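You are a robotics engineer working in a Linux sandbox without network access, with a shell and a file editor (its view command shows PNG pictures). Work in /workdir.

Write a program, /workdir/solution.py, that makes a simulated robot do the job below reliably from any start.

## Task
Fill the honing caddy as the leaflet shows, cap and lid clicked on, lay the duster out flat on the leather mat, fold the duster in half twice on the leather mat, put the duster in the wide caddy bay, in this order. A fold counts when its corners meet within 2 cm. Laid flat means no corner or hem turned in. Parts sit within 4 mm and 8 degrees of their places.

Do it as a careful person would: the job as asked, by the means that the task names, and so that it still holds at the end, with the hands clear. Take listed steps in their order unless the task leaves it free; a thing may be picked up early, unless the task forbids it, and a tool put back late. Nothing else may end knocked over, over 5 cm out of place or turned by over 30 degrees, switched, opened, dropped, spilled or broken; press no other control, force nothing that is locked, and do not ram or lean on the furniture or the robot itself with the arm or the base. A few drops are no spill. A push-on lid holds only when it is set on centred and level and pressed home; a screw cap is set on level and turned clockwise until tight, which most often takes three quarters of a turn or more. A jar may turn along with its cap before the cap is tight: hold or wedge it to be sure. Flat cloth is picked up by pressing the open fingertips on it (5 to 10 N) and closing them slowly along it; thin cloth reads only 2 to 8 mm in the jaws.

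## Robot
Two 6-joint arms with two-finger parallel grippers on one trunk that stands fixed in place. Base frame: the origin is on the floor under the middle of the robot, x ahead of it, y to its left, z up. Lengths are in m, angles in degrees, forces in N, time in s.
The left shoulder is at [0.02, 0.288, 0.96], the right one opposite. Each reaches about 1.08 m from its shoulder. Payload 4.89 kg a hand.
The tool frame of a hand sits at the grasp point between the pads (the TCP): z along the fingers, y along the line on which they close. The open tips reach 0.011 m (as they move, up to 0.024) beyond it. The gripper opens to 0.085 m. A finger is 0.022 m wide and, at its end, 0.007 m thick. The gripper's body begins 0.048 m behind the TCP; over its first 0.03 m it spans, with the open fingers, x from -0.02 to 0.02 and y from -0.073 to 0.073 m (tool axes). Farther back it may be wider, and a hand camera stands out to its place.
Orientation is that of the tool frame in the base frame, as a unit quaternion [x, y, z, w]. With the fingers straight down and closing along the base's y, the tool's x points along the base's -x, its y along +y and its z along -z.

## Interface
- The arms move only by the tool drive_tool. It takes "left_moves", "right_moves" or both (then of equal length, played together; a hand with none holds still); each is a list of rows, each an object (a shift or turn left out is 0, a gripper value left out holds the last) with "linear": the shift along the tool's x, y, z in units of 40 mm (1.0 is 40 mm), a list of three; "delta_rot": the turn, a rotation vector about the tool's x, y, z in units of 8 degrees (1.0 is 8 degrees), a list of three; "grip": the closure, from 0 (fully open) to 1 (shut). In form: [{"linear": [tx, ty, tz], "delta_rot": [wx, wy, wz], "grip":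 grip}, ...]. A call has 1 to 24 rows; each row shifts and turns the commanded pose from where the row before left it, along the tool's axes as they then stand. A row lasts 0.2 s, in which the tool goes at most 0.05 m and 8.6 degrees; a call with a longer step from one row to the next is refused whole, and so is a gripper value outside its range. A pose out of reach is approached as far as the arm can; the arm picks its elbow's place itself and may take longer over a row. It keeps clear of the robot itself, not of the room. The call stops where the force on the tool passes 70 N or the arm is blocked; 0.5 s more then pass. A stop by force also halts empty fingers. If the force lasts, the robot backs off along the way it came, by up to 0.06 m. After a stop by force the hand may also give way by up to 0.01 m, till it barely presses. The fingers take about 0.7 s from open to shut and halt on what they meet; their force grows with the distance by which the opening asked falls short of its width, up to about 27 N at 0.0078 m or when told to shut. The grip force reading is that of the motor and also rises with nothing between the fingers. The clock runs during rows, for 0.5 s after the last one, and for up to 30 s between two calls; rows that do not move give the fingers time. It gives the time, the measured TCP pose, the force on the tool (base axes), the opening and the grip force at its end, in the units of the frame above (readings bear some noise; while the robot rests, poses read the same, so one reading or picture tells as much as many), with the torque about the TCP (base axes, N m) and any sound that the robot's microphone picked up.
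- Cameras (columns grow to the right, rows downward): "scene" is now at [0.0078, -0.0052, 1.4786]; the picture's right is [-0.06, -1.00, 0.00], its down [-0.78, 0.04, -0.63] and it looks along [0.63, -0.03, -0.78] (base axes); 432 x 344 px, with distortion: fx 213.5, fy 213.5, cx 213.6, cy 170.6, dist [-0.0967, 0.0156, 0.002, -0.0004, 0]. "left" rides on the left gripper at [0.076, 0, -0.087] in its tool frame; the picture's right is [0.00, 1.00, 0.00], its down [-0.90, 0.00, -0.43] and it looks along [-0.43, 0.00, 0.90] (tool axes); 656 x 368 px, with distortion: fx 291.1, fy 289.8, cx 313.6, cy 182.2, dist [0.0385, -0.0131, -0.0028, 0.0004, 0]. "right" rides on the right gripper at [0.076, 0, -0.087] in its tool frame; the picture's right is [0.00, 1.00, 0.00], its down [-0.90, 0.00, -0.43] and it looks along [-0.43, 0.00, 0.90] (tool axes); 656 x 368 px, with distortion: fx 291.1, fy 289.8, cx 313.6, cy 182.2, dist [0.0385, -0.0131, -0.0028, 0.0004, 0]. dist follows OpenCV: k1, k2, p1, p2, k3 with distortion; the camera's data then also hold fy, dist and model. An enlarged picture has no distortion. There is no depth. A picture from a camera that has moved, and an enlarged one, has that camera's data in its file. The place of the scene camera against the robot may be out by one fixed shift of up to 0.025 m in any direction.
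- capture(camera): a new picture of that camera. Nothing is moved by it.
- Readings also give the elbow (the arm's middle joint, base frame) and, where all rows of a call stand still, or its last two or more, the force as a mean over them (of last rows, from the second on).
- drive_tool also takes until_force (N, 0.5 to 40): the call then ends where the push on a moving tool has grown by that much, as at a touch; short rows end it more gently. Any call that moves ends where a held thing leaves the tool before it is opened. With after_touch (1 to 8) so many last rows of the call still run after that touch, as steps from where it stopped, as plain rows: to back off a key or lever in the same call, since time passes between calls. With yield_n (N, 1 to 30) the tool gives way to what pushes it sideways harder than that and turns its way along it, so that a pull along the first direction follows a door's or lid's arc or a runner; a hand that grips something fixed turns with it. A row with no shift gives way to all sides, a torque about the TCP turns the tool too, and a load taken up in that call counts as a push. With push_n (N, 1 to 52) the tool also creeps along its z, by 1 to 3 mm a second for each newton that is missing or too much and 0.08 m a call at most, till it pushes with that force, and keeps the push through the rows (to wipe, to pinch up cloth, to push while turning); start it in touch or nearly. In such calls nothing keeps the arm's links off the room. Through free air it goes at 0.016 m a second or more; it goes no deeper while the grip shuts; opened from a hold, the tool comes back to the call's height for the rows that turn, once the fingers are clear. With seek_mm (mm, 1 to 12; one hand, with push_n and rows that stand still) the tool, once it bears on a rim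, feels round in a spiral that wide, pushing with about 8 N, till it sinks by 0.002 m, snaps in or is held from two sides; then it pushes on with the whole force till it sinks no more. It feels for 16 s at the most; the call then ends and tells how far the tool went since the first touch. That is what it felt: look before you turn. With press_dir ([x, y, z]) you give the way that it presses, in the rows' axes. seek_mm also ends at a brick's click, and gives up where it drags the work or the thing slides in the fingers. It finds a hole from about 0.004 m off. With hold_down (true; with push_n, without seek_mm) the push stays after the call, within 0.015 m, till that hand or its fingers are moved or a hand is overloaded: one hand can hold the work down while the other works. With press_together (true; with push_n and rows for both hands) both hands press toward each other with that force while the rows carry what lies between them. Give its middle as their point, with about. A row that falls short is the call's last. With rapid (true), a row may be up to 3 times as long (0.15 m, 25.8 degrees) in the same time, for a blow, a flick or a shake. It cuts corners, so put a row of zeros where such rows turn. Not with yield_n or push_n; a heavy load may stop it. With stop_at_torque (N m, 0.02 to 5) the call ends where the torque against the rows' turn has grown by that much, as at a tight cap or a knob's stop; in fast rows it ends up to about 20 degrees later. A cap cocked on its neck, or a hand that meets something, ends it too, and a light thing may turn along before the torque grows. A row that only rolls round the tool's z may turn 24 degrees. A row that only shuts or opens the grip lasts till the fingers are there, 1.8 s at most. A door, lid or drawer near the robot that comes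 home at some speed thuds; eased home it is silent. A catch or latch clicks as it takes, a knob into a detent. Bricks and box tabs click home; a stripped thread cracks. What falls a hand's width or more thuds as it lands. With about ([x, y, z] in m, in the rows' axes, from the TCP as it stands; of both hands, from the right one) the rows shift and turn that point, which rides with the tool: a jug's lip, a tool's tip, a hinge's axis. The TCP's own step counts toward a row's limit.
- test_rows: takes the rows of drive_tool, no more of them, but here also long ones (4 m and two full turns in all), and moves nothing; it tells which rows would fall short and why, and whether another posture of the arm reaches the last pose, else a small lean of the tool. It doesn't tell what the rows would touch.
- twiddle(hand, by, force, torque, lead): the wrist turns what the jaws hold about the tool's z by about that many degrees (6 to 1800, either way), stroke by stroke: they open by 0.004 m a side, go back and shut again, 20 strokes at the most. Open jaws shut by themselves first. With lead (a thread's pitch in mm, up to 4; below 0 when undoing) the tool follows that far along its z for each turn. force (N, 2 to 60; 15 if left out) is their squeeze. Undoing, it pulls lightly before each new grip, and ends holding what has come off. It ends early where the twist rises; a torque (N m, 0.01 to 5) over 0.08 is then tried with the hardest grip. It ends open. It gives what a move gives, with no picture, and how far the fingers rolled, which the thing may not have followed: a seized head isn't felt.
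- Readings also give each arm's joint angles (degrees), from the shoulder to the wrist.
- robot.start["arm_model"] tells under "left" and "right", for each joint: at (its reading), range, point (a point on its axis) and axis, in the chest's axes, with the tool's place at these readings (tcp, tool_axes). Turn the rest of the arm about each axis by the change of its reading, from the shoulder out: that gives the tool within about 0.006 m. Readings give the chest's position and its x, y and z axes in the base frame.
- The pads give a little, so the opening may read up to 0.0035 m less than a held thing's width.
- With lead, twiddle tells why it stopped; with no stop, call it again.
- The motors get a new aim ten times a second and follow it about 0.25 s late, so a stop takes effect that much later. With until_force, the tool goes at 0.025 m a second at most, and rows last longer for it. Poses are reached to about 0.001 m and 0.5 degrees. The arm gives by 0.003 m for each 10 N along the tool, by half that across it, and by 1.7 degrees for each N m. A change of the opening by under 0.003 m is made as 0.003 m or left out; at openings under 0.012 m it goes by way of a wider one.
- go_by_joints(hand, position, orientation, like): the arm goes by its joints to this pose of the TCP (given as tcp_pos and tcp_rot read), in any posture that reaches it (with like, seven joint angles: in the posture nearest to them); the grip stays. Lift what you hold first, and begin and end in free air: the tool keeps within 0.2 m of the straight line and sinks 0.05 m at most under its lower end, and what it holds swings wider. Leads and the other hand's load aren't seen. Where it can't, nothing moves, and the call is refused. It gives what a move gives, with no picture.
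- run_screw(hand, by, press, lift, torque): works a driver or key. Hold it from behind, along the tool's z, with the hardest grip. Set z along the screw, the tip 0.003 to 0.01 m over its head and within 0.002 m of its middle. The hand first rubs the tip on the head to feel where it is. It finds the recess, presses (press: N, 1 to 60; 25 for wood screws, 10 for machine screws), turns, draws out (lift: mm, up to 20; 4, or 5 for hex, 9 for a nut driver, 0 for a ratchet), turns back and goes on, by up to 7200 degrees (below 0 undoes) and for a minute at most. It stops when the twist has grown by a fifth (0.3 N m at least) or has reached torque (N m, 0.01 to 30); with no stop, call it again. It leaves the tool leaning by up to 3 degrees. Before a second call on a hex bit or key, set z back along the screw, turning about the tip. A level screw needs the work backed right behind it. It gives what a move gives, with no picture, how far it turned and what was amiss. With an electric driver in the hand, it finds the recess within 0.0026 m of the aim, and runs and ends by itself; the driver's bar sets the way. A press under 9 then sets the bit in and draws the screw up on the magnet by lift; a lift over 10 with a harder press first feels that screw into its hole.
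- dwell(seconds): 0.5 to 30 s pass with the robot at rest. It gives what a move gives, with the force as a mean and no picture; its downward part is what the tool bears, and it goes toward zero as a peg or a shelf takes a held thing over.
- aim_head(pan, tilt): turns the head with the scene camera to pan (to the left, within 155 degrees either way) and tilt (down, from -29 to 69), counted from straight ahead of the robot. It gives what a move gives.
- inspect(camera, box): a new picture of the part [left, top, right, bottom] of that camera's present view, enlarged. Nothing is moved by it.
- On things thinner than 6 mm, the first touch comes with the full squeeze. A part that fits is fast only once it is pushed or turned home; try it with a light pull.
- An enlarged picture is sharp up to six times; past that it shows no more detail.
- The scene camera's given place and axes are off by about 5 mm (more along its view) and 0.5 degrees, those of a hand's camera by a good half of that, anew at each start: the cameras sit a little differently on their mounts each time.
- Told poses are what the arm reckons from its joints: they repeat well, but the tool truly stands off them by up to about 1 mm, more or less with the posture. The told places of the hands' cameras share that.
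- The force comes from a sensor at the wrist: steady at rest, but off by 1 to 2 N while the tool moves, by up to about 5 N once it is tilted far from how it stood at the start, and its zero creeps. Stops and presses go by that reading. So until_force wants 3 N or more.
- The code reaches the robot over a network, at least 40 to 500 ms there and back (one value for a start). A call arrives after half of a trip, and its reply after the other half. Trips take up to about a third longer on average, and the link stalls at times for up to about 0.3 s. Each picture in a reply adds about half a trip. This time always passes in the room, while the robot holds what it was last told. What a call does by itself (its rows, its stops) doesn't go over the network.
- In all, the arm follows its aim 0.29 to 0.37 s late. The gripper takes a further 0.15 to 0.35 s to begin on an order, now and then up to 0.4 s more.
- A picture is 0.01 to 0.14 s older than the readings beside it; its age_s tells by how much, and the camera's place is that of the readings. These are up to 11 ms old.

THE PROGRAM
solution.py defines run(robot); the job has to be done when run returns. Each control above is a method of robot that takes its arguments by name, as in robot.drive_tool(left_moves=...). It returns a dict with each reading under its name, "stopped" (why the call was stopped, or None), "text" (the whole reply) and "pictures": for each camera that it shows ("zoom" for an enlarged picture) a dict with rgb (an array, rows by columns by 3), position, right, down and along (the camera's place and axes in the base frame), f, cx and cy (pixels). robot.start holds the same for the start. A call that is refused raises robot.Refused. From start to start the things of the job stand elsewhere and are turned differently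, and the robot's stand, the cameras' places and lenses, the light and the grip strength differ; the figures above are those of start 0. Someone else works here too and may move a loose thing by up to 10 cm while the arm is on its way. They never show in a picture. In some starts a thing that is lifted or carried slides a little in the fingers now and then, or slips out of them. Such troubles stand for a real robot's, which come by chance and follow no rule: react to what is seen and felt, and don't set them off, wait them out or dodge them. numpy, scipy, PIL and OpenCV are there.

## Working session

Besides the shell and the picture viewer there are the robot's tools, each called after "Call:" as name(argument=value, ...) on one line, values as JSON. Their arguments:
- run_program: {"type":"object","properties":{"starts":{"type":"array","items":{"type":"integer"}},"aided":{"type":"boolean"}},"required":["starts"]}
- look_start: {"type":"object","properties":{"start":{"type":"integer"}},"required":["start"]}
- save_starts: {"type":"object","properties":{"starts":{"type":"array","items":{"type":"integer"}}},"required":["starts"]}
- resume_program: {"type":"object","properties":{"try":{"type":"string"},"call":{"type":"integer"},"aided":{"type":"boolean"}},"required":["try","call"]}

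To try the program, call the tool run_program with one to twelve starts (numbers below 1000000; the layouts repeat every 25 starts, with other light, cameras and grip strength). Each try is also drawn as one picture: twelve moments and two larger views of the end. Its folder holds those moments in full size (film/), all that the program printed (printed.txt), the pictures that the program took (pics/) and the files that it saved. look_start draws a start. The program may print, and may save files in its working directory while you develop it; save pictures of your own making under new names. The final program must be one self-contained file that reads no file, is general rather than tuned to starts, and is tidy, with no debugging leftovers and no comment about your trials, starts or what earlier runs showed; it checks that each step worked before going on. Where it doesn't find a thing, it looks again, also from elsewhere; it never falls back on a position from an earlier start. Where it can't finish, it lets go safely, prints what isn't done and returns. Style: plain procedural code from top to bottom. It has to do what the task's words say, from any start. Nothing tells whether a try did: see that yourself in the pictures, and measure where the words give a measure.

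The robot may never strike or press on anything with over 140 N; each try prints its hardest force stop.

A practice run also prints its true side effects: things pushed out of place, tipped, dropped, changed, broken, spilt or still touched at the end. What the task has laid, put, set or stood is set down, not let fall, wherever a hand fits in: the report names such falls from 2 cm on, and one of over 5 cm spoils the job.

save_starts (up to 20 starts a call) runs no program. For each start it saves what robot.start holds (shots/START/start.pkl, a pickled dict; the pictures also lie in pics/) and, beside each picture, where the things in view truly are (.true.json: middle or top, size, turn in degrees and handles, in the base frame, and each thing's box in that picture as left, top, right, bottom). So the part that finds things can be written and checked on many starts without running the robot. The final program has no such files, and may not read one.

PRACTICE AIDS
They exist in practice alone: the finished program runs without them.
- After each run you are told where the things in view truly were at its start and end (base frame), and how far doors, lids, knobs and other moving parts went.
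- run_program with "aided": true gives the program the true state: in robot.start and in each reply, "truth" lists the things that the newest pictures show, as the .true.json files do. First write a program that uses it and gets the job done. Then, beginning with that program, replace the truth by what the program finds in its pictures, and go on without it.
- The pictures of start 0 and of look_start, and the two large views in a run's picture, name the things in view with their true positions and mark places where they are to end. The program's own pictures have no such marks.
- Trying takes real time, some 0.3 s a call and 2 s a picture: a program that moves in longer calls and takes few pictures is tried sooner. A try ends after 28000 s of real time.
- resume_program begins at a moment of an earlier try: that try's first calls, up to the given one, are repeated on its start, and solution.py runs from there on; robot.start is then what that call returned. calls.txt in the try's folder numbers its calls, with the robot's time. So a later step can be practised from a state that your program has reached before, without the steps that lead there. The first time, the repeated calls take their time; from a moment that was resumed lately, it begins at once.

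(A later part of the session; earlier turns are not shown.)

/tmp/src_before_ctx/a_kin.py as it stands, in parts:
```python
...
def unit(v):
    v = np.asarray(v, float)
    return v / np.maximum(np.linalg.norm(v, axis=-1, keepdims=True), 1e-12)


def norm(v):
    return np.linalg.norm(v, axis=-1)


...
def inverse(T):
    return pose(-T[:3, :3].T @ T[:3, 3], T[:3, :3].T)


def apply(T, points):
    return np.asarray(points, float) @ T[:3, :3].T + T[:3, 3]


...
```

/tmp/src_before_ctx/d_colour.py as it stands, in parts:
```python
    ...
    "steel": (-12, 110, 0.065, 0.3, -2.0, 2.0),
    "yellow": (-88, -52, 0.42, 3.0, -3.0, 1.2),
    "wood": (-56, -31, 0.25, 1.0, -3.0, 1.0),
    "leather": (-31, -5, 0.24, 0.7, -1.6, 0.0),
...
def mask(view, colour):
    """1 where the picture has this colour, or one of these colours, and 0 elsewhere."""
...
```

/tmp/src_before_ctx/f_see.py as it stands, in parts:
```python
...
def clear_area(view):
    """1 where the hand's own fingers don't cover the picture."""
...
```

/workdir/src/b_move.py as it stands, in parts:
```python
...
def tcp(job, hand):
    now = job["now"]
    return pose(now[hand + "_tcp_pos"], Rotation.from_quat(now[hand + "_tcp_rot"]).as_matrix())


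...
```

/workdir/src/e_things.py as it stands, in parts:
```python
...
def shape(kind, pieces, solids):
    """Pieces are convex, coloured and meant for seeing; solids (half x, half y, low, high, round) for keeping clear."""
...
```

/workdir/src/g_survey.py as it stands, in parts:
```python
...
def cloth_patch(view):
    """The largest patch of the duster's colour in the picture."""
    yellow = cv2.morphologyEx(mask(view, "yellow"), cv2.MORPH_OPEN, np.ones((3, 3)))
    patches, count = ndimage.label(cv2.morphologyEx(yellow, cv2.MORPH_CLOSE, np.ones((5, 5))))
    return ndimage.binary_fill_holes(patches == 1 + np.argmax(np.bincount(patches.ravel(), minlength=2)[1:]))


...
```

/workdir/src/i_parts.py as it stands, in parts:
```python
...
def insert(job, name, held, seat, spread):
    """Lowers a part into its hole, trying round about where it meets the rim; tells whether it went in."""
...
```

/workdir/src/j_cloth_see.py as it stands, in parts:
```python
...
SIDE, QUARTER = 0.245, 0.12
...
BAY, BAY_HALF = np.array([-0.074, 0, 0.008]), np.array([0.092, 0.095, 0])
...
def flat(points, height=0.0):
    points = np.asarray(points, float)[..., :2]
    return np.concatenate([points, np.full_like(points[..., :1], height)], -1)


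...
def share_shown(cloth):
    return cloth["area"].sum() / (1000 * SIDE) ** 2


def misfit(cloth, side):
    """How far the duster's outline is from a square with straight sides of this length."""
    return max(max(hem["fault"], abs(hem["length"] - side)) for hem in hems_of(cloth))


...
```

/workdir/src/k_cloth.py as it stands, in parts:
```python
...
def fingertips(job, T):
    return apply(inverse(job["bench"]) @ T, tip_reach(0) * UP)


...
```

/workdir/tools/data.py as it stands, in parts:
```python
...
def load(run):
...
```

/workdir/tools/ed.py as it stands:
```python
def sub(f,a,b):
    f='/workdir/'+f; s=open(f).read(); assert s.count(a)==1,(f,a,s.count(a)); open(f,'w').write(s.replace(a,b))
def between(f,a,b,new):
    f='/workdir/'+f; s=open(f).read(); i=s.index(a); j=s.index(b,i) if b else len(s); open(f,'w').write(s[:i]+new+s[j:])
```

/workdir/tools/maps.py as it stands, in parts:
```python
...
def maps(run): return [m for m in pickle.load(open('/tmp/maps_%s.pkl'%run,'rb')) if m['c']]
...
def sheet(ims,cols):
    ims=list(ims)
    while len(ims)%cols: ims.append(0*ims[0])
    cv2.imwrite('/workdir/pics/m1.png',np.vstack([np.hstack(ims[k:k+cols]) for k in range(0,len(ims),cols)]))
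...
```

View /workdir/pics/m1.png

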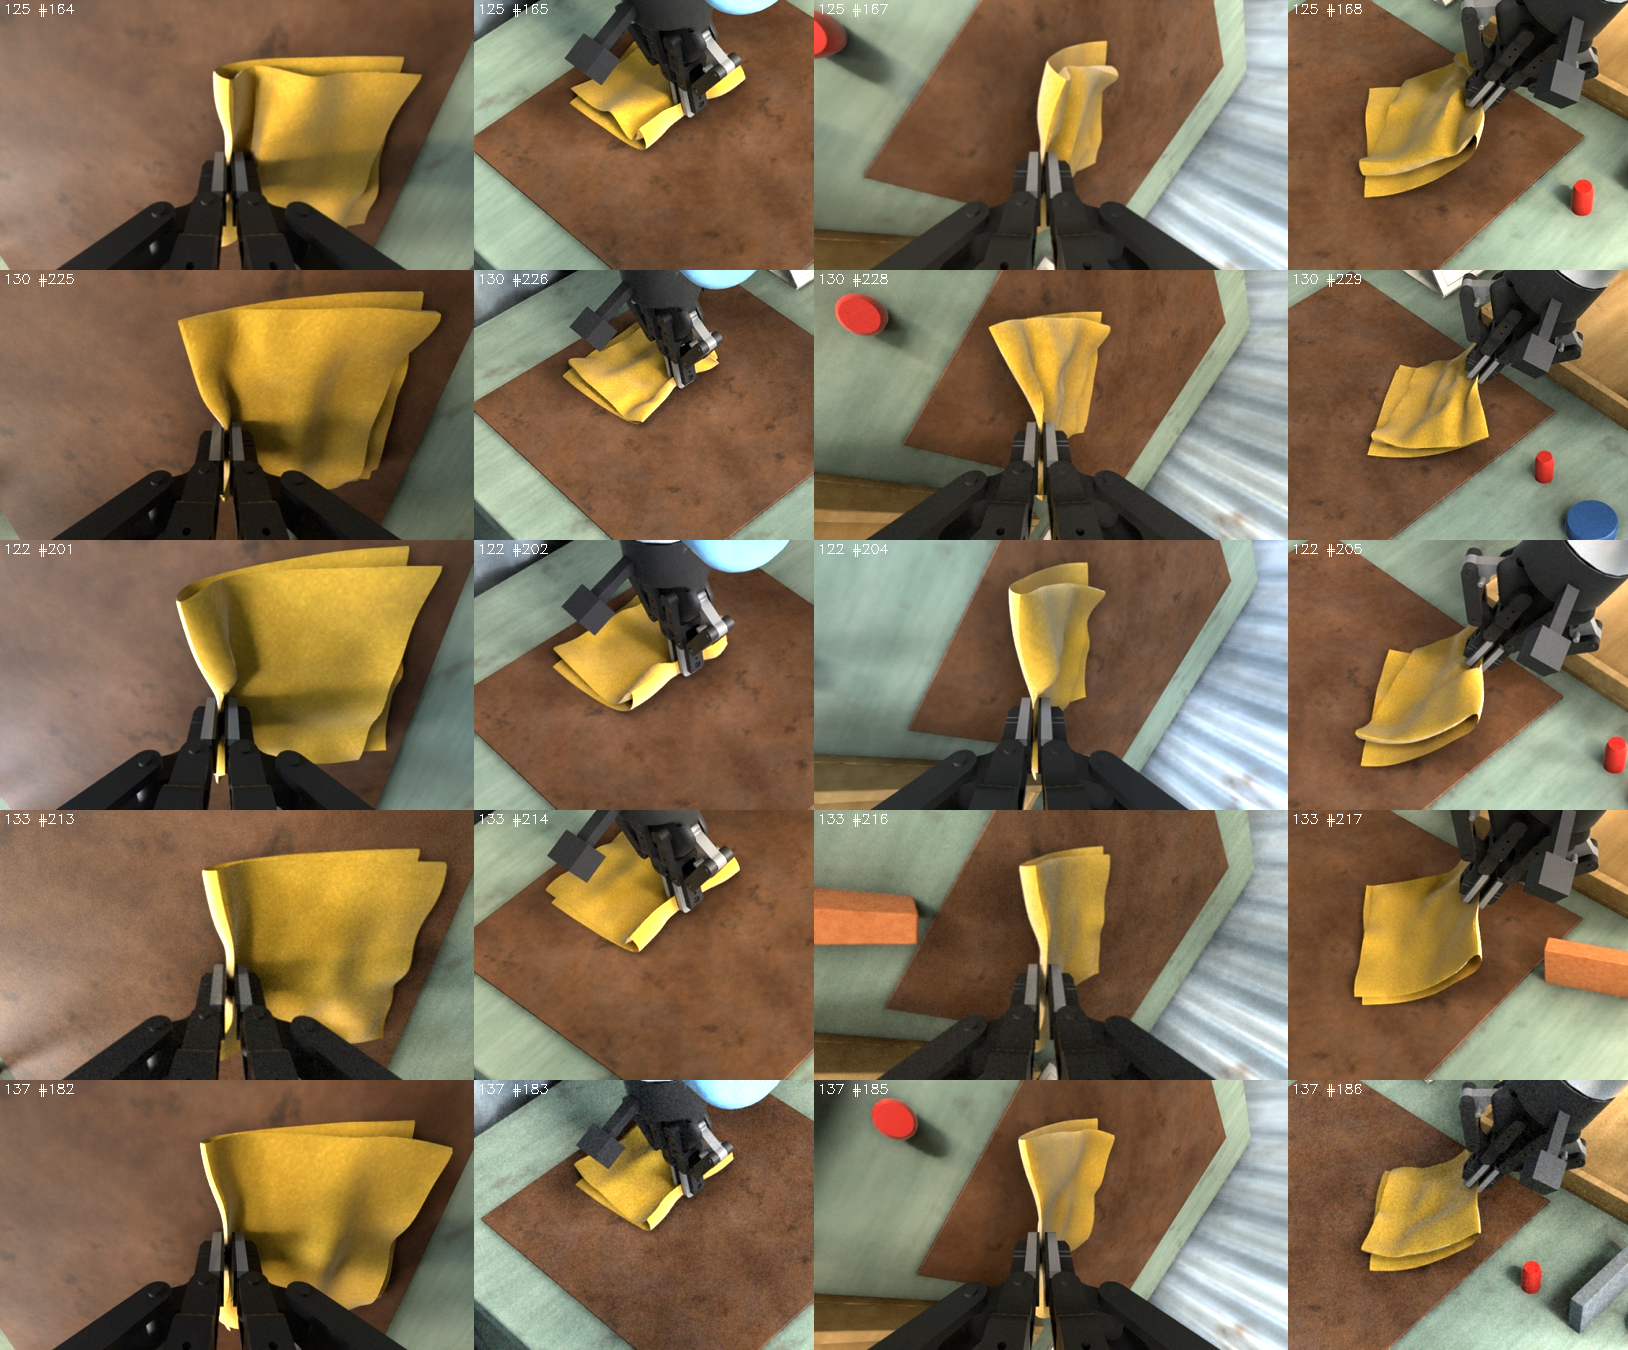

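```bash
cd /workdir; cat tools/data.py; cat tools/snap.py; cat dev/x1.py; cat dev/hook.py; python - <<'E'
import sys; sys.path.insert(0,'/workdir/tools')
from maps import *
for s in (122,125,130,128,129,133,134,136,137):
    vs=load('/workdir/runs/058_start%d'%s)
    v=[v for v in vs if 'stow' in v['by'] and 'unpinch' in v['by'] or 'stow' in v['by'] and 'jaws' in v['by']][3]
    if s==122: print(v.keys(), v['by'], v['job'].keys())
    job=v['job']
    tip=fingertips(job,tcp(job,'right')); c=apply(inverse(job['bench']),v['truth']['duster']['own_corners'])
    print(s,v['n'],(tip*1000).round(),np.sort(norm((c-tip)[:,:2])*1000).round())
E
```

```text
import glob,pickle,cv2,numpy as np,sys,os
def lib(pattern='src/[a-y]_*.py'):
    g={}
    for f in sorted(glob.glob('/workdir/'+pattern)): exec(compile(open(f).read(),f,'exec'),g)
    return g
def load(run):
    vs=[]
    with open(run+'/views.pkl','rb') as f:
        while True:
            try: vs.append(pickle.load(f))
            except EOFError: break
    fs=sorted(glob.glob(run+'/pics/*zoom.png'),key=lambda p:int(os.path.basename(p).split('_')[0]))
    fs=fs[-len(vs):] if len(fs)>len(vs) else fs
    for v,p in zip(vs,fs): v['rgb']=cv2.imread(p)[:,:,::-1].copy(); v['file']=p
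    return vs
RUNS=['/workdir/runs/014_start%d'%s for s in (3,4,7,8,9,10,11,13,17,19,21,24)]
OLD=['/workdir/runs/011_start%d'%s for s in (1,2,5,6)]
np.set_printoptions(suppress=True,precision=3,linewidth=170)
import sys; sys.path.insert(0,'/workdir/tools')
from data import *
# snap.py RUN CALL -> dev/snap.py
v=[v for v in load('/workdir/runs/'+sys.argv[1]) if v['n']<=int(sys.argv[2])][-1]
open('/workdir/dev/snap.py','w').write('\nSNAP = %r\n'%pickle.dumps(v['job'])); print(v['n'],list(v['job']))
def scoop_at(job, place, way, lean, opening, roll=0.0):
    """pose with the lower finger's pad tip at place, fingers pointing down and along way"""
    return job["bench"] @ pose(place, tool_axes(lean * way - UP, -leftward(way)) @ turn(UP, roll)) @ pose([0, -opening / 2, -tip_reach(opening)])
def lshow(job, tag, box=((0.0, -.02, .04), (.08, .13, .05))):
    jaws(job, 'right'); state(job, tag)
def arcs(job, corner, inward, ahead):
    fold = corner + .121 * ahead
    def on_arc(angle, r): return fold + r * (np.sin(np.radians(angle)) * UP - np.cos(np.radians(angle)) * ahead)
    L, R = [], []
    for angle, slack, lean, lean2 in ((5, 0, 1.2, 1.2), (25, .002, .8, 1.6), (45, .004, .4, 2.2), (70, .006, .3, 2.5), (90, .006, .3, 2.5), (110, .006, .3, 2.2), (135, .005, .3, 2), (155, .003, .3, 1.6), (173, 0, .3, 1.2)):
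        L.append(scoop_at(job, on_arc(angle, .101 - slack) + .016 * inward, inward, lean2, .0, 180 + angle * SPIN))
        R.append(scoop_at(job, on_arc(angle, .090 - slack - np.interp(angle, (110, 155), (0, .009))) + .096 * inward - .008 * unit(lean * ahead - UP), ahead, lean, .003))
    return {'left': L, 'right': R}
SPIN = -1
def experiment(robot):
    job = resumed(robot); job['cloth near'] = MAT_CORNERS
    cloth = see_cloth(job)
    square, rim = cloth_square(cloth), cloth["rim"]
    ahead = unit(square[0, 1] - square[0, 0]); inward = -leftward(ahead)
    corner = square[0, 0]
    corner = corner + np.mean((rim[(abs(norm(rim - corner) - .02) < .008) & ((rim - corner) @ (ahead - inward) > 0)] - corner) @ inward) * inward \
                    + np.mean((rim[(abs(norm(rim - corner) - .04) < .02) & ((rim - corner) @ (ahead - inward) < 0)] - corner) @ ahead) * ahead
    def at(u, v, z): return corner + u * inward + v * ahead + z * UP
    assert get_to(job, {'right': scoop_at(job, at(.06, -.08, .04), ahead, 1.2, .04)}, .04)
    assert touch_down(job, {"left": hand_on(job, at(0, .02, 0), ahead)}, 0.046)
    step = (0.1 * job["bench"][:3, :3] @ inward @ tcp(job, "left")[:3, :3]).tolist()
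    rows = [{"linear": step, "grip": closure(width)} for width in np.minimum(np.linspace(0.078, 0.014, 9), 0.046)]
    note(job, job["robot"].drive_tool(left_moves=[STILL] * 2 + rows + [STILL], push_n=6)); jaws(job, 'right'); state(job, 'rolled')
    rise(job, ["left"], 0.005)
    grip(job, "left", 0.0); jaws(job, 'right'); state(job, 'held')
    drive(job, {'left': [scoop_at(job, at(.018, .02, .012), inward, .8, 0, 180), scoop_at(job, at(.026, .026, .045), inward, 1.2, 0, 180)]}, step=.01, rest=1); lshow(job, 'lifted')
    drive(job, {'right': [scoop_at(job, at(.038, v, .013), ahead, 1.2, .04, 35) for v in (-.02, .022)]}, step=.012, rest=1); lshow(job, 'in')
    drive(job, {'right': [scoop_at(job, at(.07, .024, .009), ahead, 1.2, .04, 10), scoop_at(job, at(.096, .024, .008), ahead, 1.2, .04)],
                'left': [scoop_at(job, at(.022, .024, .035), inward, 1.2, 0, 180), scoop_at(job, at(.016, .02, .012), inward, 1.2, 0, 180)]}, step=.008, rest=1); lshow(job, 'slid')
    drive(job, {'right': [scoop_at(job, at(.096, .024, .009), ahead, 1.2, .003)]}, step=.006, openings={'right': 0}, rest=3); lshow(job, 'shut')
    P = arcs(job, corner, inward, ahead)
    drive(job, {h: p[1:5] for h, p in P.items()}, step=.012, rest=1); lshow(job, 'top')
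    drive(job, {h: p[5:] for h, p in P.items()}, step=.012, rest=1); lshow(job, 'down')
    T = tcp(job, 'right'); W = job['bench'][:3, :3] @ ahead
    drive(job, {'right': [shifted(T, .022 * W + .002 * UP)]}, step=.006, openings={'right': .045}, rest=1)
    drive(job, {'right': [shifted(T, .05 * W + .004 * UP), shifted(T, .05 * W + .04 * UP)]}, step=.008, rest=1); lshow(job, 'off')
    unpinch(job, ['left'])
    cloth = see_cloth(job)
    square, rim = cloth_square(cloth), cloth["rim"]
    along, middle = unit(square[1, 0] - square[0, 0]), square[:, 0].mean(0)
    inward = leftward(along)
    middle = middle + np.mean((rim[norm(rim - middle) < 0.02] - middle) @ inward) * inward
    assert touch_down(job, {"right": hand_on(job, middle, along)}, 0.046)
    step = (0.1 * job["bench"][:3, :3] @ inward @ tcp(job, "right")[:3, :3]).tolist()
    rows = [{"linear": step, "grip": closure(width)} for width in np.minimum(np.linspace(0.078, 0.014, 9), 0.046)]
    note(job, job["robot"].drive_tool(right_moves=[STILL] * 2 + rows + [STILL], push_n=6)); lshow(job, 'rolled')
    rise(job, ["right"], 0.005)
    grip(job, "right", 0.0); lshow(job, 'held')
    held, caddy = middle + .016 * inward, inverse(job["bench"]) @ job["things"]["caddy"]
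    bay, back = apply(caddy, BAY), caddy[:3, 1] * np.sign(caddy[1, 1])
    path = [hand_at(job, flat(held + far * inward, height), along, lean * inward) for far, height, lean in ((0.005, 0.03, 0.5), (0.03, 0.09, 0.6), (0.05, 0.155, 0.6))]
    drive(job, {'right': path}, step=.015, rest=1); lshow(job, 'up')
    path = [hand_at(job, flat(bay + far * back, height), -leftward(back), lean * back)
             for far, height, lean in ((0.03, 0.155, 0.6), (0.052, 0.12, 0.6), (0.015, 0.075, 0.9), (-0.04, 0.02, 1.1))]
    drive(job, {'right': path}, step=.015, rest=1)
    T = tcp(job, 'right'); T = T @ pose([0, -.015, 0]); W = job['bench'][:3, :3] @ back; lshow(job, 'down')
    drive(job, {'right': [T]}, step=.0075, openings={'right': .03}, rest=2)
    drive(job, {'right': [shifted(T, -.03 * W + .008 * UP), shifted(T, -.03 * W + .06 * UP)]}, step=.012)
    for s in (-.2, .2): go_and_look(job, 'right', apply(job['things']['caddy'], box_corners(BAY, (.1, .1, .01))), .3, job['bench'][:3, :3] @ (s, .15, -1))
    state(job, 'end')


# ---- development hooks
import pickle, time, sys, traceback
np.set_printoptions(suppress=True, precision=1, linewidth=200)
_t0 = time.time(); _depth = [0]; _R = []
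def log(*a):
    with open('log.txt', 'a') as f: print('#%d' % (_R[0].n if _R else 0), ' ' * _depth[0] + ' '.join(str(x) for x in a), file=f)
def mm(v): return (np.array(v) * 1000).round(1)
class Spy:
    def __init__(self, robot):
        self.r = robot; self.start = robot.start; self.Refused = robot.Refused; self.truth = {}; self.n = 0; self.see(robot.start); _R[:] = [self]
        if len(self.start.get('pictures') or {}) < 3:
            self.start = dict(robot.dwell(seconds=0.5)); self.start['pictures'] = {c: robot.capture(camera=c)['pictures'][c] for c in ('scene', 'left', 'right')}
    def see(self, reply):
        for t in reply.get('truth') or []: self.truth[t['name']] = t
    def __getattr__(self, name):
        def call(**k):
            self.n += 1
            r = getattr(self.r, name)(**k); self.see(r)
            extra = [l for l in r['text'].split('\n') if l and not l.startswith(('time', 'left_', 'right_', 'chest', 'head', 'left joints', 'right joints', 'taken')) and 'times; it has' not in l]
            extra = ' | '.join(extra).replace("the force on the tool changed by as much as was asked; the commanded pose now lies on the row's line, as far along as the tool got", 'touch').replace('; the commanded pose is now the measured one', '')[:250]
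            if name != 'inspect':
                hs = [h for h in ('left', 'right') if h + '_moves' in k]
                log('.', r.get('time'), {a: b for a, b in k.items() if 'moves' not in a and b}, *['%s%d %s F%s g%.1f/%.1f' % (h[0], len(k[h + '_moves']), mm(r[h + '_tcp_pos']), np.array(r[h + '_contact_force']), 1000 * r[h + '_finger_gap'], r[h + '_grasp_force']) for h in hs], ('!! ' + extra) if extra else '')
            return r
        return call
_look = look
def look(job, camera, points=None, margin=1.1):
    v = _look(job, camera, points, margin)
    r = job['robot']; v['n'] = r.n
    with open('views.pkl', 'ab') as f:
        pickle.dump(dict({k: x for k, x in v.items() if k in ('camera', 'f', 'centre', 'told', 'pose', 'hands', 'n', 'paint')}, truth=dict(r.truth), by=[sys._getframe(k).f_code.co_name for k in (1, 2)],
                         job={k: (dict(x) if isinstance(x, dict) else x) for k, x in job.items() if k not in ('robot', 'now', 'heard')}, now={k: x for k, x in job['now'].items() if k not in ('pictures', 'truth', 'arm_model')}), f)
    return v
def traced(name, show=None):
    if name not in globals(): return
    f = globals()[name]
    def g(*a, **k):
        if show is None: log('>', name, *[x for x in a if isinstance(x, str)])
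        _depth[0] += 1; t = time.process_time()
        try: r = f(*a, **k)
        finally: _depth[0] -= 1
        try: log('<', name, show(r, *a, **k) if show else (r if isinstance(r, (bool, np.bool_, str, type(None))) else 'ok'), '(%.0fs cpu)' % (time.process_time() - t) if time.process_time() - t > 2 else '')
        except Exception as e: log('< show failed', name, repr(e))
        return r
    globals()[name] = g
def _tl(T): j = solve_arm('right', T, 0); return '%d/b%d/r%d' % (np.degrees(np.arccos(-T[2, 2].clip(-1, 1))) + .5, j[2], j[5])
def _d(A, B): return '%s %s' % (mm(B[:3, 3] - A[:3, 3]), A[:3, :3] @ turn_between(A, B))
for _n in ('seat_part', 'take', 'insert', 'press_on', 'set_down', 'swing_caddy', 'fetch_early', 'survey', 'find_bench', 'get_to_know', 'find_caddy', 'put_aside', 'check_seat', 'check_caddy', 'lay_out', 'fold', 'stow', 'spread'): traced(_n)
traced('plan_step', lambda r, *a: r[0] and '%s cost %.1f %s -> %s' % (r[1], r[0]['cost'], _tl(r[0]['from'] @ r[0]['grasp']), _tl(r[0]['to'] @ r[0]['grasp'])))
_NAMES = {'brush': 'brass wire brush', 'bottle': 'honing oil bottle', 'pot': 'polishing paste pot', 'cap': 'nozzle cap', 'lid': 'paste pot lid', 'caddy': 'honing caddy', 'mat': 'leather mat'}
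def _off(job, name, T):
    t = job['robot'].truth.get(_NAMES.get(name, name))
    return 'TRUE off %s tilt %s' % (mm(t['centre'] - apply(T, SHAPES[name]['middle'])), t['tilt']) if t else ''
traced('held_as_seen', lambda r, job, view, name, held: _d(held, r) + _off(job, name, tcp(job, 'right') @ held))
_has = held_as_seen
def held_as_seen(job, view, name, held):
    with open('held.pkl', 'ab') as f: pickle.dump((view['n'], name, held), f)
    return _has(job, view, name, held)
traced('caddy_by_dots', lambda r, job, view, c, *a: '%d dots %s' % (r[1], _d(c @ pose(DOTS.mean(0)), r[0] @ pose(DOTS.mean(0)))))
traced('calibrate', lambda r, *a: '%s z %.1f' % (_d(np.eye(4), r[0]), r[1][2, 3] * 1000))
traced('find_parts', lambda r, job, *a: 'missing %s' % [n for n in SEATS if n not in job['things']])
_fit = fit
def fit(job, views, name, T, *a, **k):
    r = _fit(job, views, name, T, *a, **k); by = sys._getframe(1).f_code.co_name
    if by not in ('search', 'find_parts'): log('fit', by, name, _d(T, r[0]), 'match %.2f seen %.2f' % r[1:])
    return r
_travel = travel
def travel(*a, **k):
    r = _travel(*a, **k)
    if not r: log('!! travel failed', a[1], mm(a[2][:3, 3]))
    return r
_run = run
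def run(robot):
    robot = Spy(robot)
    try: (globals().get('experiment') or _run)(robot)
    except Exception: print(traceback.format_exc()[-700:]); log(traceback.format_exc())
    print('calls', robot.n, 'real', round(time.time() - _t0), 'cpu', round(time.process_time()))Traceback (most recent call last):
  File "<stdin>", line 5, in <module>
IndexError: list index out of range
```

```bash
cd /workdir; python - <<'E'
import sys; sys.path.insert(0,'/workdir/tools')
from maps import *
for s in (122,125,130,128,129,133,134,136,137):
    vs=load('/workdir/runs/058_start%d'%s)
    k=[i for i,v in enumerate(vs) if 'stow' in v['by'] and 'trail' in v['by']]
    out=[]
    for v in vs[k[0]],vs[k[2]+1]:
        job=dict(v['job'],now=v['now'])
        T=inverse(job['bench'])@tcp(job,'right'); tip=fingertips(job,tcp(job,'right')); c=apply(inverse(job['bench']),v['truth']['duster']['own_corners'])
        w=unit(flat(T[:3,1])); d=norm((c-tip)[:,:2]); o=np.argsort(d)
        out+=[v['n'],(d[o]*1000).round(),'in',((c-tip)[o]@w*1000).round()]
    print(s,*out)
E
```

```text
122 202 [100. 101. 103. 111.] in [ 93.  93.  97. 107.] 210 [ 98. 110. 110. 112.] in [ 83. 103. 104. 106.]
125 165 [101. 105. 109. 117.] in [ 83.  86.  90. 103.] 173 [102. 112. 117. 120.] in [ 72. 100. 104. 107.]
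130 226 [ 97. 104. 109. 110.] in [ 88.  95. 102. 105.] 234 [ 94. 112. 114. 116.] in [ 74.  97. 101. 100.]
128 180 [ 92.  95. 101. 102.] in [82. 86. 96. 98.] 188 [ 99. 100. 100. 101.] in [94. 87. 93. 87.]
129 193 [101. 106. 107. 117.] in [ 89.  93.  94. 107.] 201 [104. 114. 118. 118.] in [ 95. 105. 111. 109.]
133 214 [107. 110. 116. 119.] in [ 93.  97. 104. 107.] 222 [115. 117. 119. 121.] in [102. 104. 107. 108.]
134 124 [100. 106. 108. 112.] in [ 94. 101. 102. 109.] 132 [109. 110. 111. 112.] in [100. 101. 104. 103.]
136 117 [ 99. 108. 111. 112.] in [ 89. 103. 107. 107.] 125 [109. 111. 115. 116.] in [101. 102. 107. 107.]
137 183 [106. 113. 114. 118.] in [ 93.  98. 102. 109.] 191 [114. 114. 119. 120.] in [100. 101. 107. 107.]
```

```bash
cd /workdir; grep -n "def tip_reach" -A4 src/*.py; for s in 125 130 122 128 129 133 134 136 137; do echo $s; sed -n '/> fold_once/,$p' runs/058_start$s/log.txt | grep -E "until_force|push_n': 6" | cut -c1-105; done; ls runs/058_start125; sed -n 160,163p runs/058_start125/calls.txt | cut -c1-600
```

```text
src/a_kin.py:133:def tip_reach(opening):
src/a_kin.py-134-    """How far the fingertips stand beyond the TCP at this opening."""
src/a_kin.py-135-    return np.sqrt(0.0571 ** 2 - (opening / 2 - 0.0054) ** 2) - 0.0327
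src/a_kin.py-136-
src/a_kin.py-137-
125
#114  . 266.0 {'until_force': 5} r5 [573.4  -4.  765.7] F[ 0.4 -0.1  1.3] g41.6/0.1 !! stopped in row 5 (
#115  . 268.1 {'until_force': 5} l5 [719.2 161.8 766.6] F[-0.5  0.   0.4] g42.0/0.2 !! stopped in row 5 (
#135   . 317.3 {'until_force': 5} l5 [529.3  65.7 766.4] F[-1.   0.9  2. ] g46.4/0.1 !! stopped in row 5 
#136   . 321.4 {'push_n': 6} l12 [554.8  41.7 768.1] F[-4.   4.3  9.1] g13.6/3.0 
#160   . 374.3 {'until_force': 5} r5 [652.7  95.5 765.7] F[-0.5  0.   1.8] g46.4/0.0 !! stopped in row 5 
#161   . 377.8 {'push_n': 6} r12 [672.8 115.9 768.2] F[-3.9 -3.1  6.9] g14.8/4.7 
130
#175  . 369.0 {'until_force': 5} r5 [638.6  95.3 766.4] F[-0.1 -0.2  2.4] g41.9/0.2 !! stopped in row 5 (
#176  . 370.9 {'until_force': 5} l5 [799.8 244.5 766.4] F[0.1 0.  2. ] g41.9/0.1 !! stopped in row 5 (lef
#196   . 416.8 {'until_force': 5} l5 [599.8 134.  766.4] F[0.  0.1 1.2] g46.1/0.2 !! stopped in row 5 (le
#197   . 420.1 {'push_n': 6} l12 [624.4 109.2 768.5] F[-2.8  3.3  7.4] g14.4/2.0 
#221   . 467.3 {'until_force': 5} r5 [728.4 149.7 766.6] F[ 0.2 -0.3  1.8] g46.1/0.0 !! stopped in row 5 
#222   . 471.3 {'push_n': 6} r12 [748.3 171.5 768.9] F[-1.  -0.4  4.7] g14.4/0.0 
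122
#149  . 333.4 {'until_force': 5} r5 [601.   63.5 766.3] F[ 0.1 -0.5  1.8] g42.2/0.5 !! stopped in row 5 (
#150  . 335.5 {'until_force': 5} l5 [764.3 213.3 766.9] F[-0.3  0.2  0.3] g41.9/0.2 !! stopped in row 5 (
#172   . 384.0 {'until_force': 5} l5 [569.1  98.9 766.7] F[-0.2  0.3  0.8] g45.9/0.1 !! stopped in row 5 
#173   . 387.4 {'push_n': 6} l12 [594.1  73.8 768.4] F[-3.2  4.6  7.8] g15.2/3.0 
#197   . 439.6 {'until_force': 5} r5 [702.4 116.1 766.5] F[-0.3 -0.2  2. ] g45.9/0.1 !! stopped in row 5 
#198   . 443.0 {'push_n': 6} r12 [722.5 134.9 768.9] F[-4.7 -5.2 10.2] g15.2/3.2 
128
#128  . 258.1 {'until_force': 5} r5 [632.8  66.8 767.2] F[ 0.  -0.5  1.6] g42.0/0.3 !! stopped in row 5 (
#129  . 260.0 {'until_force': 5} l5 [787.7 226.2 766.1] F[-0.2  0.5  1.9] g42.0/0.1 !! stopped in row 5 (
#150   . 308.4 {'until_force': 5} l5 [604.7 132.6 766.2] F[-0.8  0.7  2.1] g46.0/0.2 !! stopped in row 5 
#151   . 311.6 {'push_n': 6} l12 [628.7 107.8 768.7] F[-3.8  4.7  8.6] g13.7/5.4 
#175   . 358.7 {'until_force': 5} r5 [738.4 158.  767.6] F[-1.   0.2  1.6] g46.0/0.0 !! stopped in row 5 
#176   . 362.6 {'push_n': 6} r12 [760.2 179.7 769.8] F[-1.5 -0.2  8. ] g14.1/0.2 
129
#143  . 317.2 {'until_force': 5} r5 [566.6  20.9 767.1] F[0.3 0.8 1.8] g42.0/0.1 !! stopped in row 5 (rig
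#144  . 319.1 {'until_force': 5} l5 [724.3 173.5 766.8] F[0.  0.3 1.4] g42.0/0.3 !! stopped in row 5 (lef
#163   . 360.0 {'until_force': 5} l5 [532.4  62.2 766.6] F[-0.6  0.4  1. ] g45.9/0.1 !! stopped in row 5 
#164   . 363.1 {'push_n': 6} l12 [556.5  38.1 768.8] F[-4.5  5.5  9.8] g12.3/3.4 
#188   . 414.1 {'until_force': 5} r5 [657.4  92.3 767.3] F[-1.1  0.1  2.6] g45.9/0.2 !! stopped in row 5 
#189   . 417.3 {'push_n': 6} r12 [678.3 110.  769.7] F[-2.7 -2.9  8. ] g10.8/2.0 
133
#164  . 373.4 {'until_force': 5} r5 [552.6  24.2 766.6] F[-0.5  0.5  1.8] g42.4/0.0 !! stopped in row 5 (
#165  . 375.5 {'until_force': 5} l5 [721.4 169.8 766.2] F[-0.5  0.3  1.1] g42.0/0.5 !! stopped in row 5 (
#184   . 416.6 {'until_force': 5} l5 [530.7  64.6 766.1] F[-0.1  0.7  1.2] g46.0/0.0 !! stopped in row 5 
#185   . 419.9 {'push_n': 6} l12 [555.7  39.9 768.8] F[-2.9  5.4  8.8] g13.2/2.5 
#209   . 468.9 {'until_force': 5} r5 [651.   92.3 767.1] F[-0.2 -0.1  1.7] g46.0/0.3 !! stopped in row 5 
#210   . 472.2 {'push_n': 6} r12 [671.  111.3 769.6] F[-5.3 -5.2 10.3] g13.6/3.8 
134
#74  . 152.4 {'until_force': 5} r5 [634.3  96.2 766.4] F[ 0.  -0.2  1. ] g41.9/0.3 !! stopped in row 5 (r
#75  . 154.3 {'until_force': 5} l5 [801.1 241.5 766.3] F[0.2 0.  1.4] g41.9/0.2 !! stopped in row 5 (left
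#94   . 193.3 {'until_force': 5} l5 [602.3 133.5 766.2] F[-0.6  0.3  1.4] g46.1/0.0 !! stopped in row 5 (
#95   . 196.5 {'push_n': 6} l12 [626.6 108.6 768.1] F[-4.1  4.6  8.7] g15.7/3.1 
#119   . 242.4 {'until_force': 5} r5 [732.2 150.1 766.6] F[-0.6 -0.9  1.6] g46.4/0.0 !! stopped in row 5 
#120   . 245.6 {'push_n': 6} r12 [753.7 168.6 769. ] F[-3.9 -4.6 10. ] g15.7/6.0 
#141  . 273.0 {'until_force': 5} r5 [ 863.8 -139.9  774.1] F[-0.1 -0.8  1. ] g42.2/0.1 !! stopped in row 
#158  . 312.2 {'until_force': 5} r5 [677.6 152.4 761.6] F[-0.2 -0.4  1.2] g72.3/0.0 !! stopped in row 5 (
#159  . 313.9 {'until_force': 5} l5 [615.9 229.5 767.2] F[-1.2  0.1  0.5] g72.3/0.8 !! stopped in row 5 (
#168  . 340.4 {'until_force': 3} l24 [746.9 209.1 948.5] F[-2.4 -0.6  1.1] g2.9/42.5 r24 [666.4 124.8 951
#172  . 350.2 {'until_force': 4} r6 [677.8  78.6 769.4] F[-0.4  0.1 -0.3] g1.3/40.7 !! stopped in row 6 (
#173  . 351.4 {'until_force': 4} l6 [764.  159.  781.3] F[-0.6 -0.9  2.2] g3.2/41.6 !! stopped in row 3 (
#175  . 354.0 {'until_force': 4} r6 [677.7  78.8 770.4] F[-0.8  0.1 -0.4] g14.4/0.0 !! stopped in row 3 (
#176  . 355.8 {'until_force': 4} l6 [763.2 159.5 771.9] F[ 0.4 -0.7  1.3] g14.1/0.6 !! stopped in row 6 (
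#177  . 361.4 {'push_n': 6} l24 [810.6 113.4 753.4] F[-3.7  3.8  7.7] g84.5/0.1 r24 [733.   42.7 755.1] F
136
#64  . 129.0 {'until_force': 5} r5 [577.3  -6.  766.5] F[-0.7  0.2  1.7] g42.3/0.1 !! stopped in row 5 (r
#65  . 130.9 {'until_force': 5} l5 [724.5 156.1 766.2] F[0.3 0.3 1.4] g42.0/0.0 !! stopped in row 5 (left
#87   . 177.3 {'until_force': 5} l5 [532.2  62.2 766.2] F[0.3 0.3 1.4] g45.9/0.1 !! stopped in row 5 (lef
#88   . 180.4 {'push_n': 6} l12 [555.8  37.5 768.5] F[-3.1  4.2  7.7] g14.7/2.2 
#112   . 226.0 {'until_force': 5} r5 [662.3  80.5 767.4] F[0.2 0.1 1.8] g45.9/0.3 !! stopped in row 5 (ri
#113   . 229.1 {'push_n': 6} r12 [681.8 101.  768.9] F[-3.5 -3.8  8.9] g15.3/3.3 
#134  . 259.7 {'until_force': 5} r5 [ 800.  -192.8  775.7] F[-0.6 -0.5  2.6] g42.0/0.3 !! stopped in row 
#152  . 299.5 {'until_force': 5} r5 [641.8 127.8 774. ] F[0.4 0.7 1.7] g72.3/0.1 !! stopped in row 3 (rig
#153  . 301.1 {'until_force': 5} l4 [554.  136.7 764.3] F[0.  2.4 1.3] g72.9/1.1 !! stopped in row 4 (lef
#162  . 319.9 {'until_force': 3} l24 [665.9 119.8 945.3] F[-4.7 -0.2  0.4] g2.7/32.1 r24 [606.3  67.  951
#166  . 329.0 {'until_force': 4} r6 [628.8  30.1 775.2] F[1.6 1.2 1.3] g2.7/32.2 !! stopped in row 4 (rig
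#167  . 330.2 {'until_force': 4} l6 [684.   80.4 780.4] F[-1.6 -0.5  3. ] g2.7/31.9 !! stopped in row 3 (
#169  . 333.0 {'until_force': 4} r6 [628.6  29.9 772.1] F[-1.5  0.5  0.7] g13.5/0.1 !! stopped in row 4 (
#170  . 334.4 {'until_force': 4} l6 [684.2  81.5 776.2] F[0.8 0.1 0.3] g13.5/0.2 !! stopped in row 4 (lef
#171  . 339.9 {'push_n': 6} l24 [732.1  34.3 754.3] F[-3.2  3.3  7.2] g84.9/0.1 r24 [685.8  -8.3 756.4] F
137
#131  . 274.7 {'until_force': 5} r5 [559.8   5.8 766.6] F[0.2 0.8 1.1] g42.0/0.0 !! stopped in row 5 (rig
#132  . 276.5 {'until_force': 5} l5 [708.  174.4 766.6] F[-1.  -0.9  0.7] g42.0/0.1 !! stopped in row 5 (
#153   . 320.4 {'until_force': 5} l5 [529.1  63.1 766.5] F[-1.1 -0.7  1.5] g46.0/0.0 !! stopped in row 5 
#154   . 323.5 {'push_n': 6} l12 [553.3  38.4 768.4] F[-4.9  3.2  9.6] g15.2/2.9 
#178   . 369.1 {'until_force': 5} r5 [651.1  87.5 767.1] F[-0.3  0.5  1.2] g46.0/0.1 !! stopped in row 5 
#179   . 372.9 {'push_n': 6} r12 [671.7 108.  769.4] F[-1.4 -0.1  6.8] g12.3/1.5 
calls.txt
film
film.png
log.txt
pics
printed.txt
solution.py
views.pkl
160 374.3 s drive_tool
161 377.8 s drive_tool
162 379.0 s drive_tool
163 381.4 s drive_tool
```

```bash
cd /workdir; python - <<'E'
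import sys; sys.path.insert(0,'/workdir/tools')
from maps import *
ims=[]
for s in (122,134,136,137):
    vs=load('/workdir/runs/058_start%d'%s)
    k=[i for i,v in enumerate(vs) if 'stow' in v['by'] and 'trail' in v['by']][2]
    for v in vs[k+2:k+4]:
        im=v['rgb'][:,:,::-1].copy(); p=cloth_patch(v)
        im[p^ndimage.binary_erosion(p,iterations=2)]=(255,0,0); c=clear_area(v)>.99; im[c^ndimage.binary_erosion(c,iterations=2)]=(0,0,255)
        im=cv2.resize(im,(400,int(400*im.shape[0]/im.shape[1])),interpolation=cv2.INTER_AREA); im=np.pad(im,((0,max(0,400-im.shape[0])),(0,0),(0,0)))[:400]
        cv2.putText(im,'%d #%d'%(s,v['n']),(3,13),0,.45,(255,255,255),1); ims.append(im)
sheet(ims,4)
E
grep -A30 "> stow" runs/058_start{122,134,136}/log.txt | grep SEEN
```

```text
(no output)
```

View /workdir/pics/m1.png

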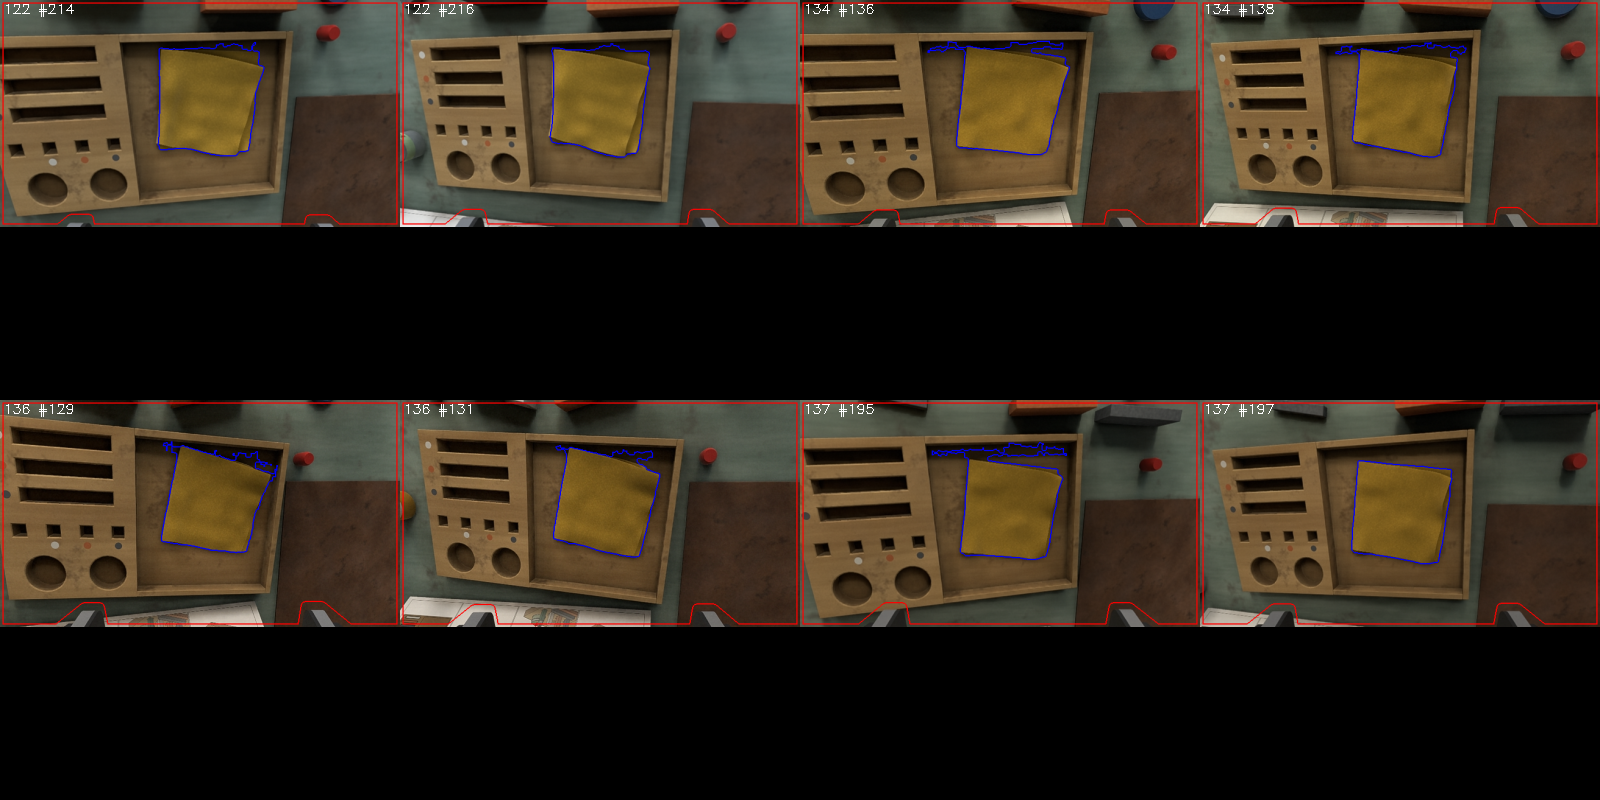

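```bash
cd /workdir; python - <<'E'
import sys; sys.path.insert(0,'/workdir/tools')
from maps import *
ims=[]
for s in (122,125,128,129,130,133,134,136,137):
    vs=load('/workdir/runs/058_start%d'%s)
    k=[i for i,v in enumerate(vs) if 'stow' in v['by'] and 'trail' in v['by']][2]
    for v in vs[k+2:k+3]:
        p=cloth_patch(v); h=v['hues']; core=ndimage.binary_erosion(p,iterations=25)
        med=np.median(h[core],0); leak=p&(h[...,2]<med[2]-.55)
        print(s,'cloth',np.percentile(h[core],[2,50,98],axis=0).T.round(2).tolist(),'leak',leak.sum(),np.percentile(h[leak],[5,50,95],axis=0).T.round(2).tolist() if leak.sum() else '')
        if s in(122,134,136):
            ys,xs=np.nonzero(p); sl=np.s_[max(0,ys.min()-20):ys.max()+20,max(0,xs.min()-20):xs.max()+20]
            for c,(lo,hi) in enumerate(((-75,-35),(.3,1.8),(-1.5,.5))):
                ims.append(cv2.resize(cv2.applyColorMap(np.clip((h[sl][...,c]-lo)/(hi-lo)*255,0,255).astype(np.uint8),cv2.COLORMAP_JET),(260,230)))
sheet(ims,3)
E
```

```text
122 cloth [[-69.31, -68.57, -66.84], [0.85, 0.95, 0.98], [-0.54, -0.39, -0.23]] leak 2020 [[-72.52, -66.04, -51.36], [0.6, 0.97, 1.34], [-2.01, -1.39, -0.96]]
125 cloth [[-69.15, -68.41, -61.49], [0.68, 0.95, 0.98], [-0.55, -0.22, 0.01]] leak 204 [[-72.48, -60.13, -52.37], [0.61, 0.82, 1.4], [-1.4, -1.06, -0.79]]
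128 cloth [[-69.48, -68.58, -63.17], [0.75, 0.96, 1.0], [-0.28, -0.14, -0.04]] leak 277 [[-63.71, -57.13, -52.56], [0.6, 0.7, 0.88], [-1.09, -0.84, -0.7]]
129 cloth [[-70.65, -69.2, -66.09], [0.84, 1.0, 1.08], [-0.54, -0.4, -0.21]] leak 673 [[-64.36, -54.73, -50.01], [0.55, 0.66, 1.05], [-1.4, -1.15, -0.97]]
130 cloth [[-69.93, -68.72, -61.18], [0.69, 0.97, 1.02], [-0.43, -0.23, -0.08]] leak 2082 [[-62.81, -54.03, -50.43], [0.59, 0.69, 0.91], [-1.9, -1.49, -0.97]]
133 cloth [[-70.1, -68.84, -67.3], [0.88, 0.96, 1.01], [-0.33, -0.21, -0.1]] leak 1248 [[-67.99, -56.14, -50.72], [0.6, 0.73, 1.14], [-1.66, -1.3, -0.81]]
134 cloth [[-69.9, -68.8, -67.83], [0.93, 0.98, 1.02], [-0.41, -0.23, -0.11]] leak 2534 [[-71.89, -55.36, -50.84], [0.61, 0.71, 1.24], [-1.98, -1.46, -0.84]]
136 cloth [[-70.84, -69.47, -68.28], [0.92, 0.99, 1.07], [-0.73, -0.41, -0.25]] leak 1642 [[-63.38, -54.36, -48.4], [0.59, 0.74, 0.91], [-2.12, -1.71, -1.04]]
137 cloth [[-70.1, -69.29, -68.49], [0.94, 0.98, 1.02], [-0.37, -0.2, -0.06]] leak 2941 [[-58.0, -53.43, -50.94], [0.59, 0.63, 0.78], [-1.65, -1.35, -1.02]]
```

View /workdir/pics/m1.png

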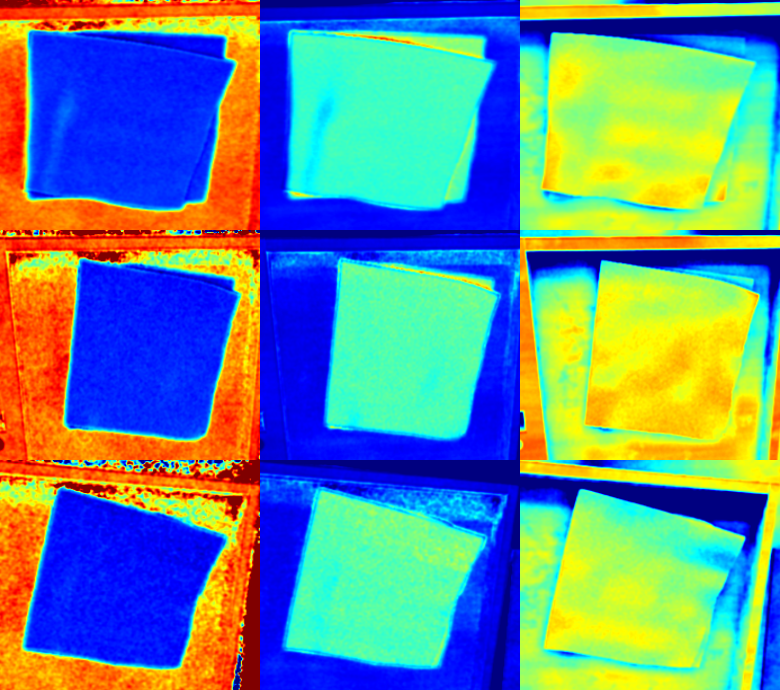

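```bash
cd /workdir; grep -n '"yellow\|yellow"' src/*.py | cut -c1-170; cp /tmp/maps_058.pkl /tmp/maps_058old.pkl; python - <<'E'
import sys; sys.path.insert(0,'/workdir/tools')
from ed import *
sub('src/d_colour.py','''    "yellow": (-88, -52, 0.42, 3.0, -3.0, 1.2),
''','''    "yellow": (-88, -52, 0.42, 3.0, -0.9, 1.2),
    "ochre": (-88, -61, 0.42, 3.0, -3.0, -0.9),
''')
sub('src/g_survey.py','mask(view, "yellow")','mask(view, "yellow ochre")')
E
python tools/maps.py 058; python - <<'E'
import sys; sys.path.insert(0,'/workdir/tools')
from maps import *
d=[]
for a,b in zip(maps('058old'),maps('058')):
    if a['act']=='stow': print(a['start'],round(misfit(a['c'],QUARTER)*1000),round(misfit(b['c'],QUARTER)*1000), (apply(inverse(b['job']['things']['caddy'])@b['job']['bench'],b['c']['rim'])-BAY).min(0)[:2]*1000,(apply(inverse(b['job']['things']['caddy'])@b['job']['bench'],b['c']['rim'])-BAY).max(0)[:2]*1000)
    d.append((share_shown(a['c']),share_shown(b['c'])-share_shown(a['c'])))
d=np.array(d); print(np.percentile(d[:,1],[0,5,50,100]), np.percentile(d[d[:,0]>.97,1],[0,5,50,100]))
E
```

```text
src/d_colour.py:16:    "yellow": (-88, -52, 0.42, 3.0, -3.0, 1.2),
src/e_things.py:34:    "brush": shape("brush", [(bevelled(6.5, 6.5, 75), "green"), (lathe((6.3, 88), (7, 108)), "yellow")],
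src/e_things.py:36:    "bristles": shape("bristles", [(lathe((6.3, 88), (7, 108)), "yellow")], [(6.5, 6.5, 0, 108, False)]),
src/e_things.py:37:    "bottle": shape("bottle", [(lathe((22, 0), (22, 60), (7.7, 76)), "yellow white"),
src/g_survey.py:65:    yellow = cv2.morphologyEx(mask(view, "yellow"), cv2.MORPH_OPEN, np.ones((3, 3)))
122 25 19 [-70.061 -89.692] [62.638 50.599]
125 21 22 [-70.11  -76.211] [63.805 69.909]
128 15 15 [-59.882 -79.827] [64.678 55.404]
129 7 9 [-69.202 -76.212] [58.798 49.717]
130 23 8 [-82.666 -84.078] [61.038 60.096]
133 10 10 [-79.346 -80.242] [62.551 60.156]
134 48 9 [-75.08  -90.471] [63.298 47.546]
136 28 7 [-77.548 -91.203] [61.584 45.432]
137 8 8 [-75.846 -79.803] [65.647 60.773]
[-0.012 -0.005 -0.001  0.   ] [-0.003 -0.002 -0.     0.   ]
```

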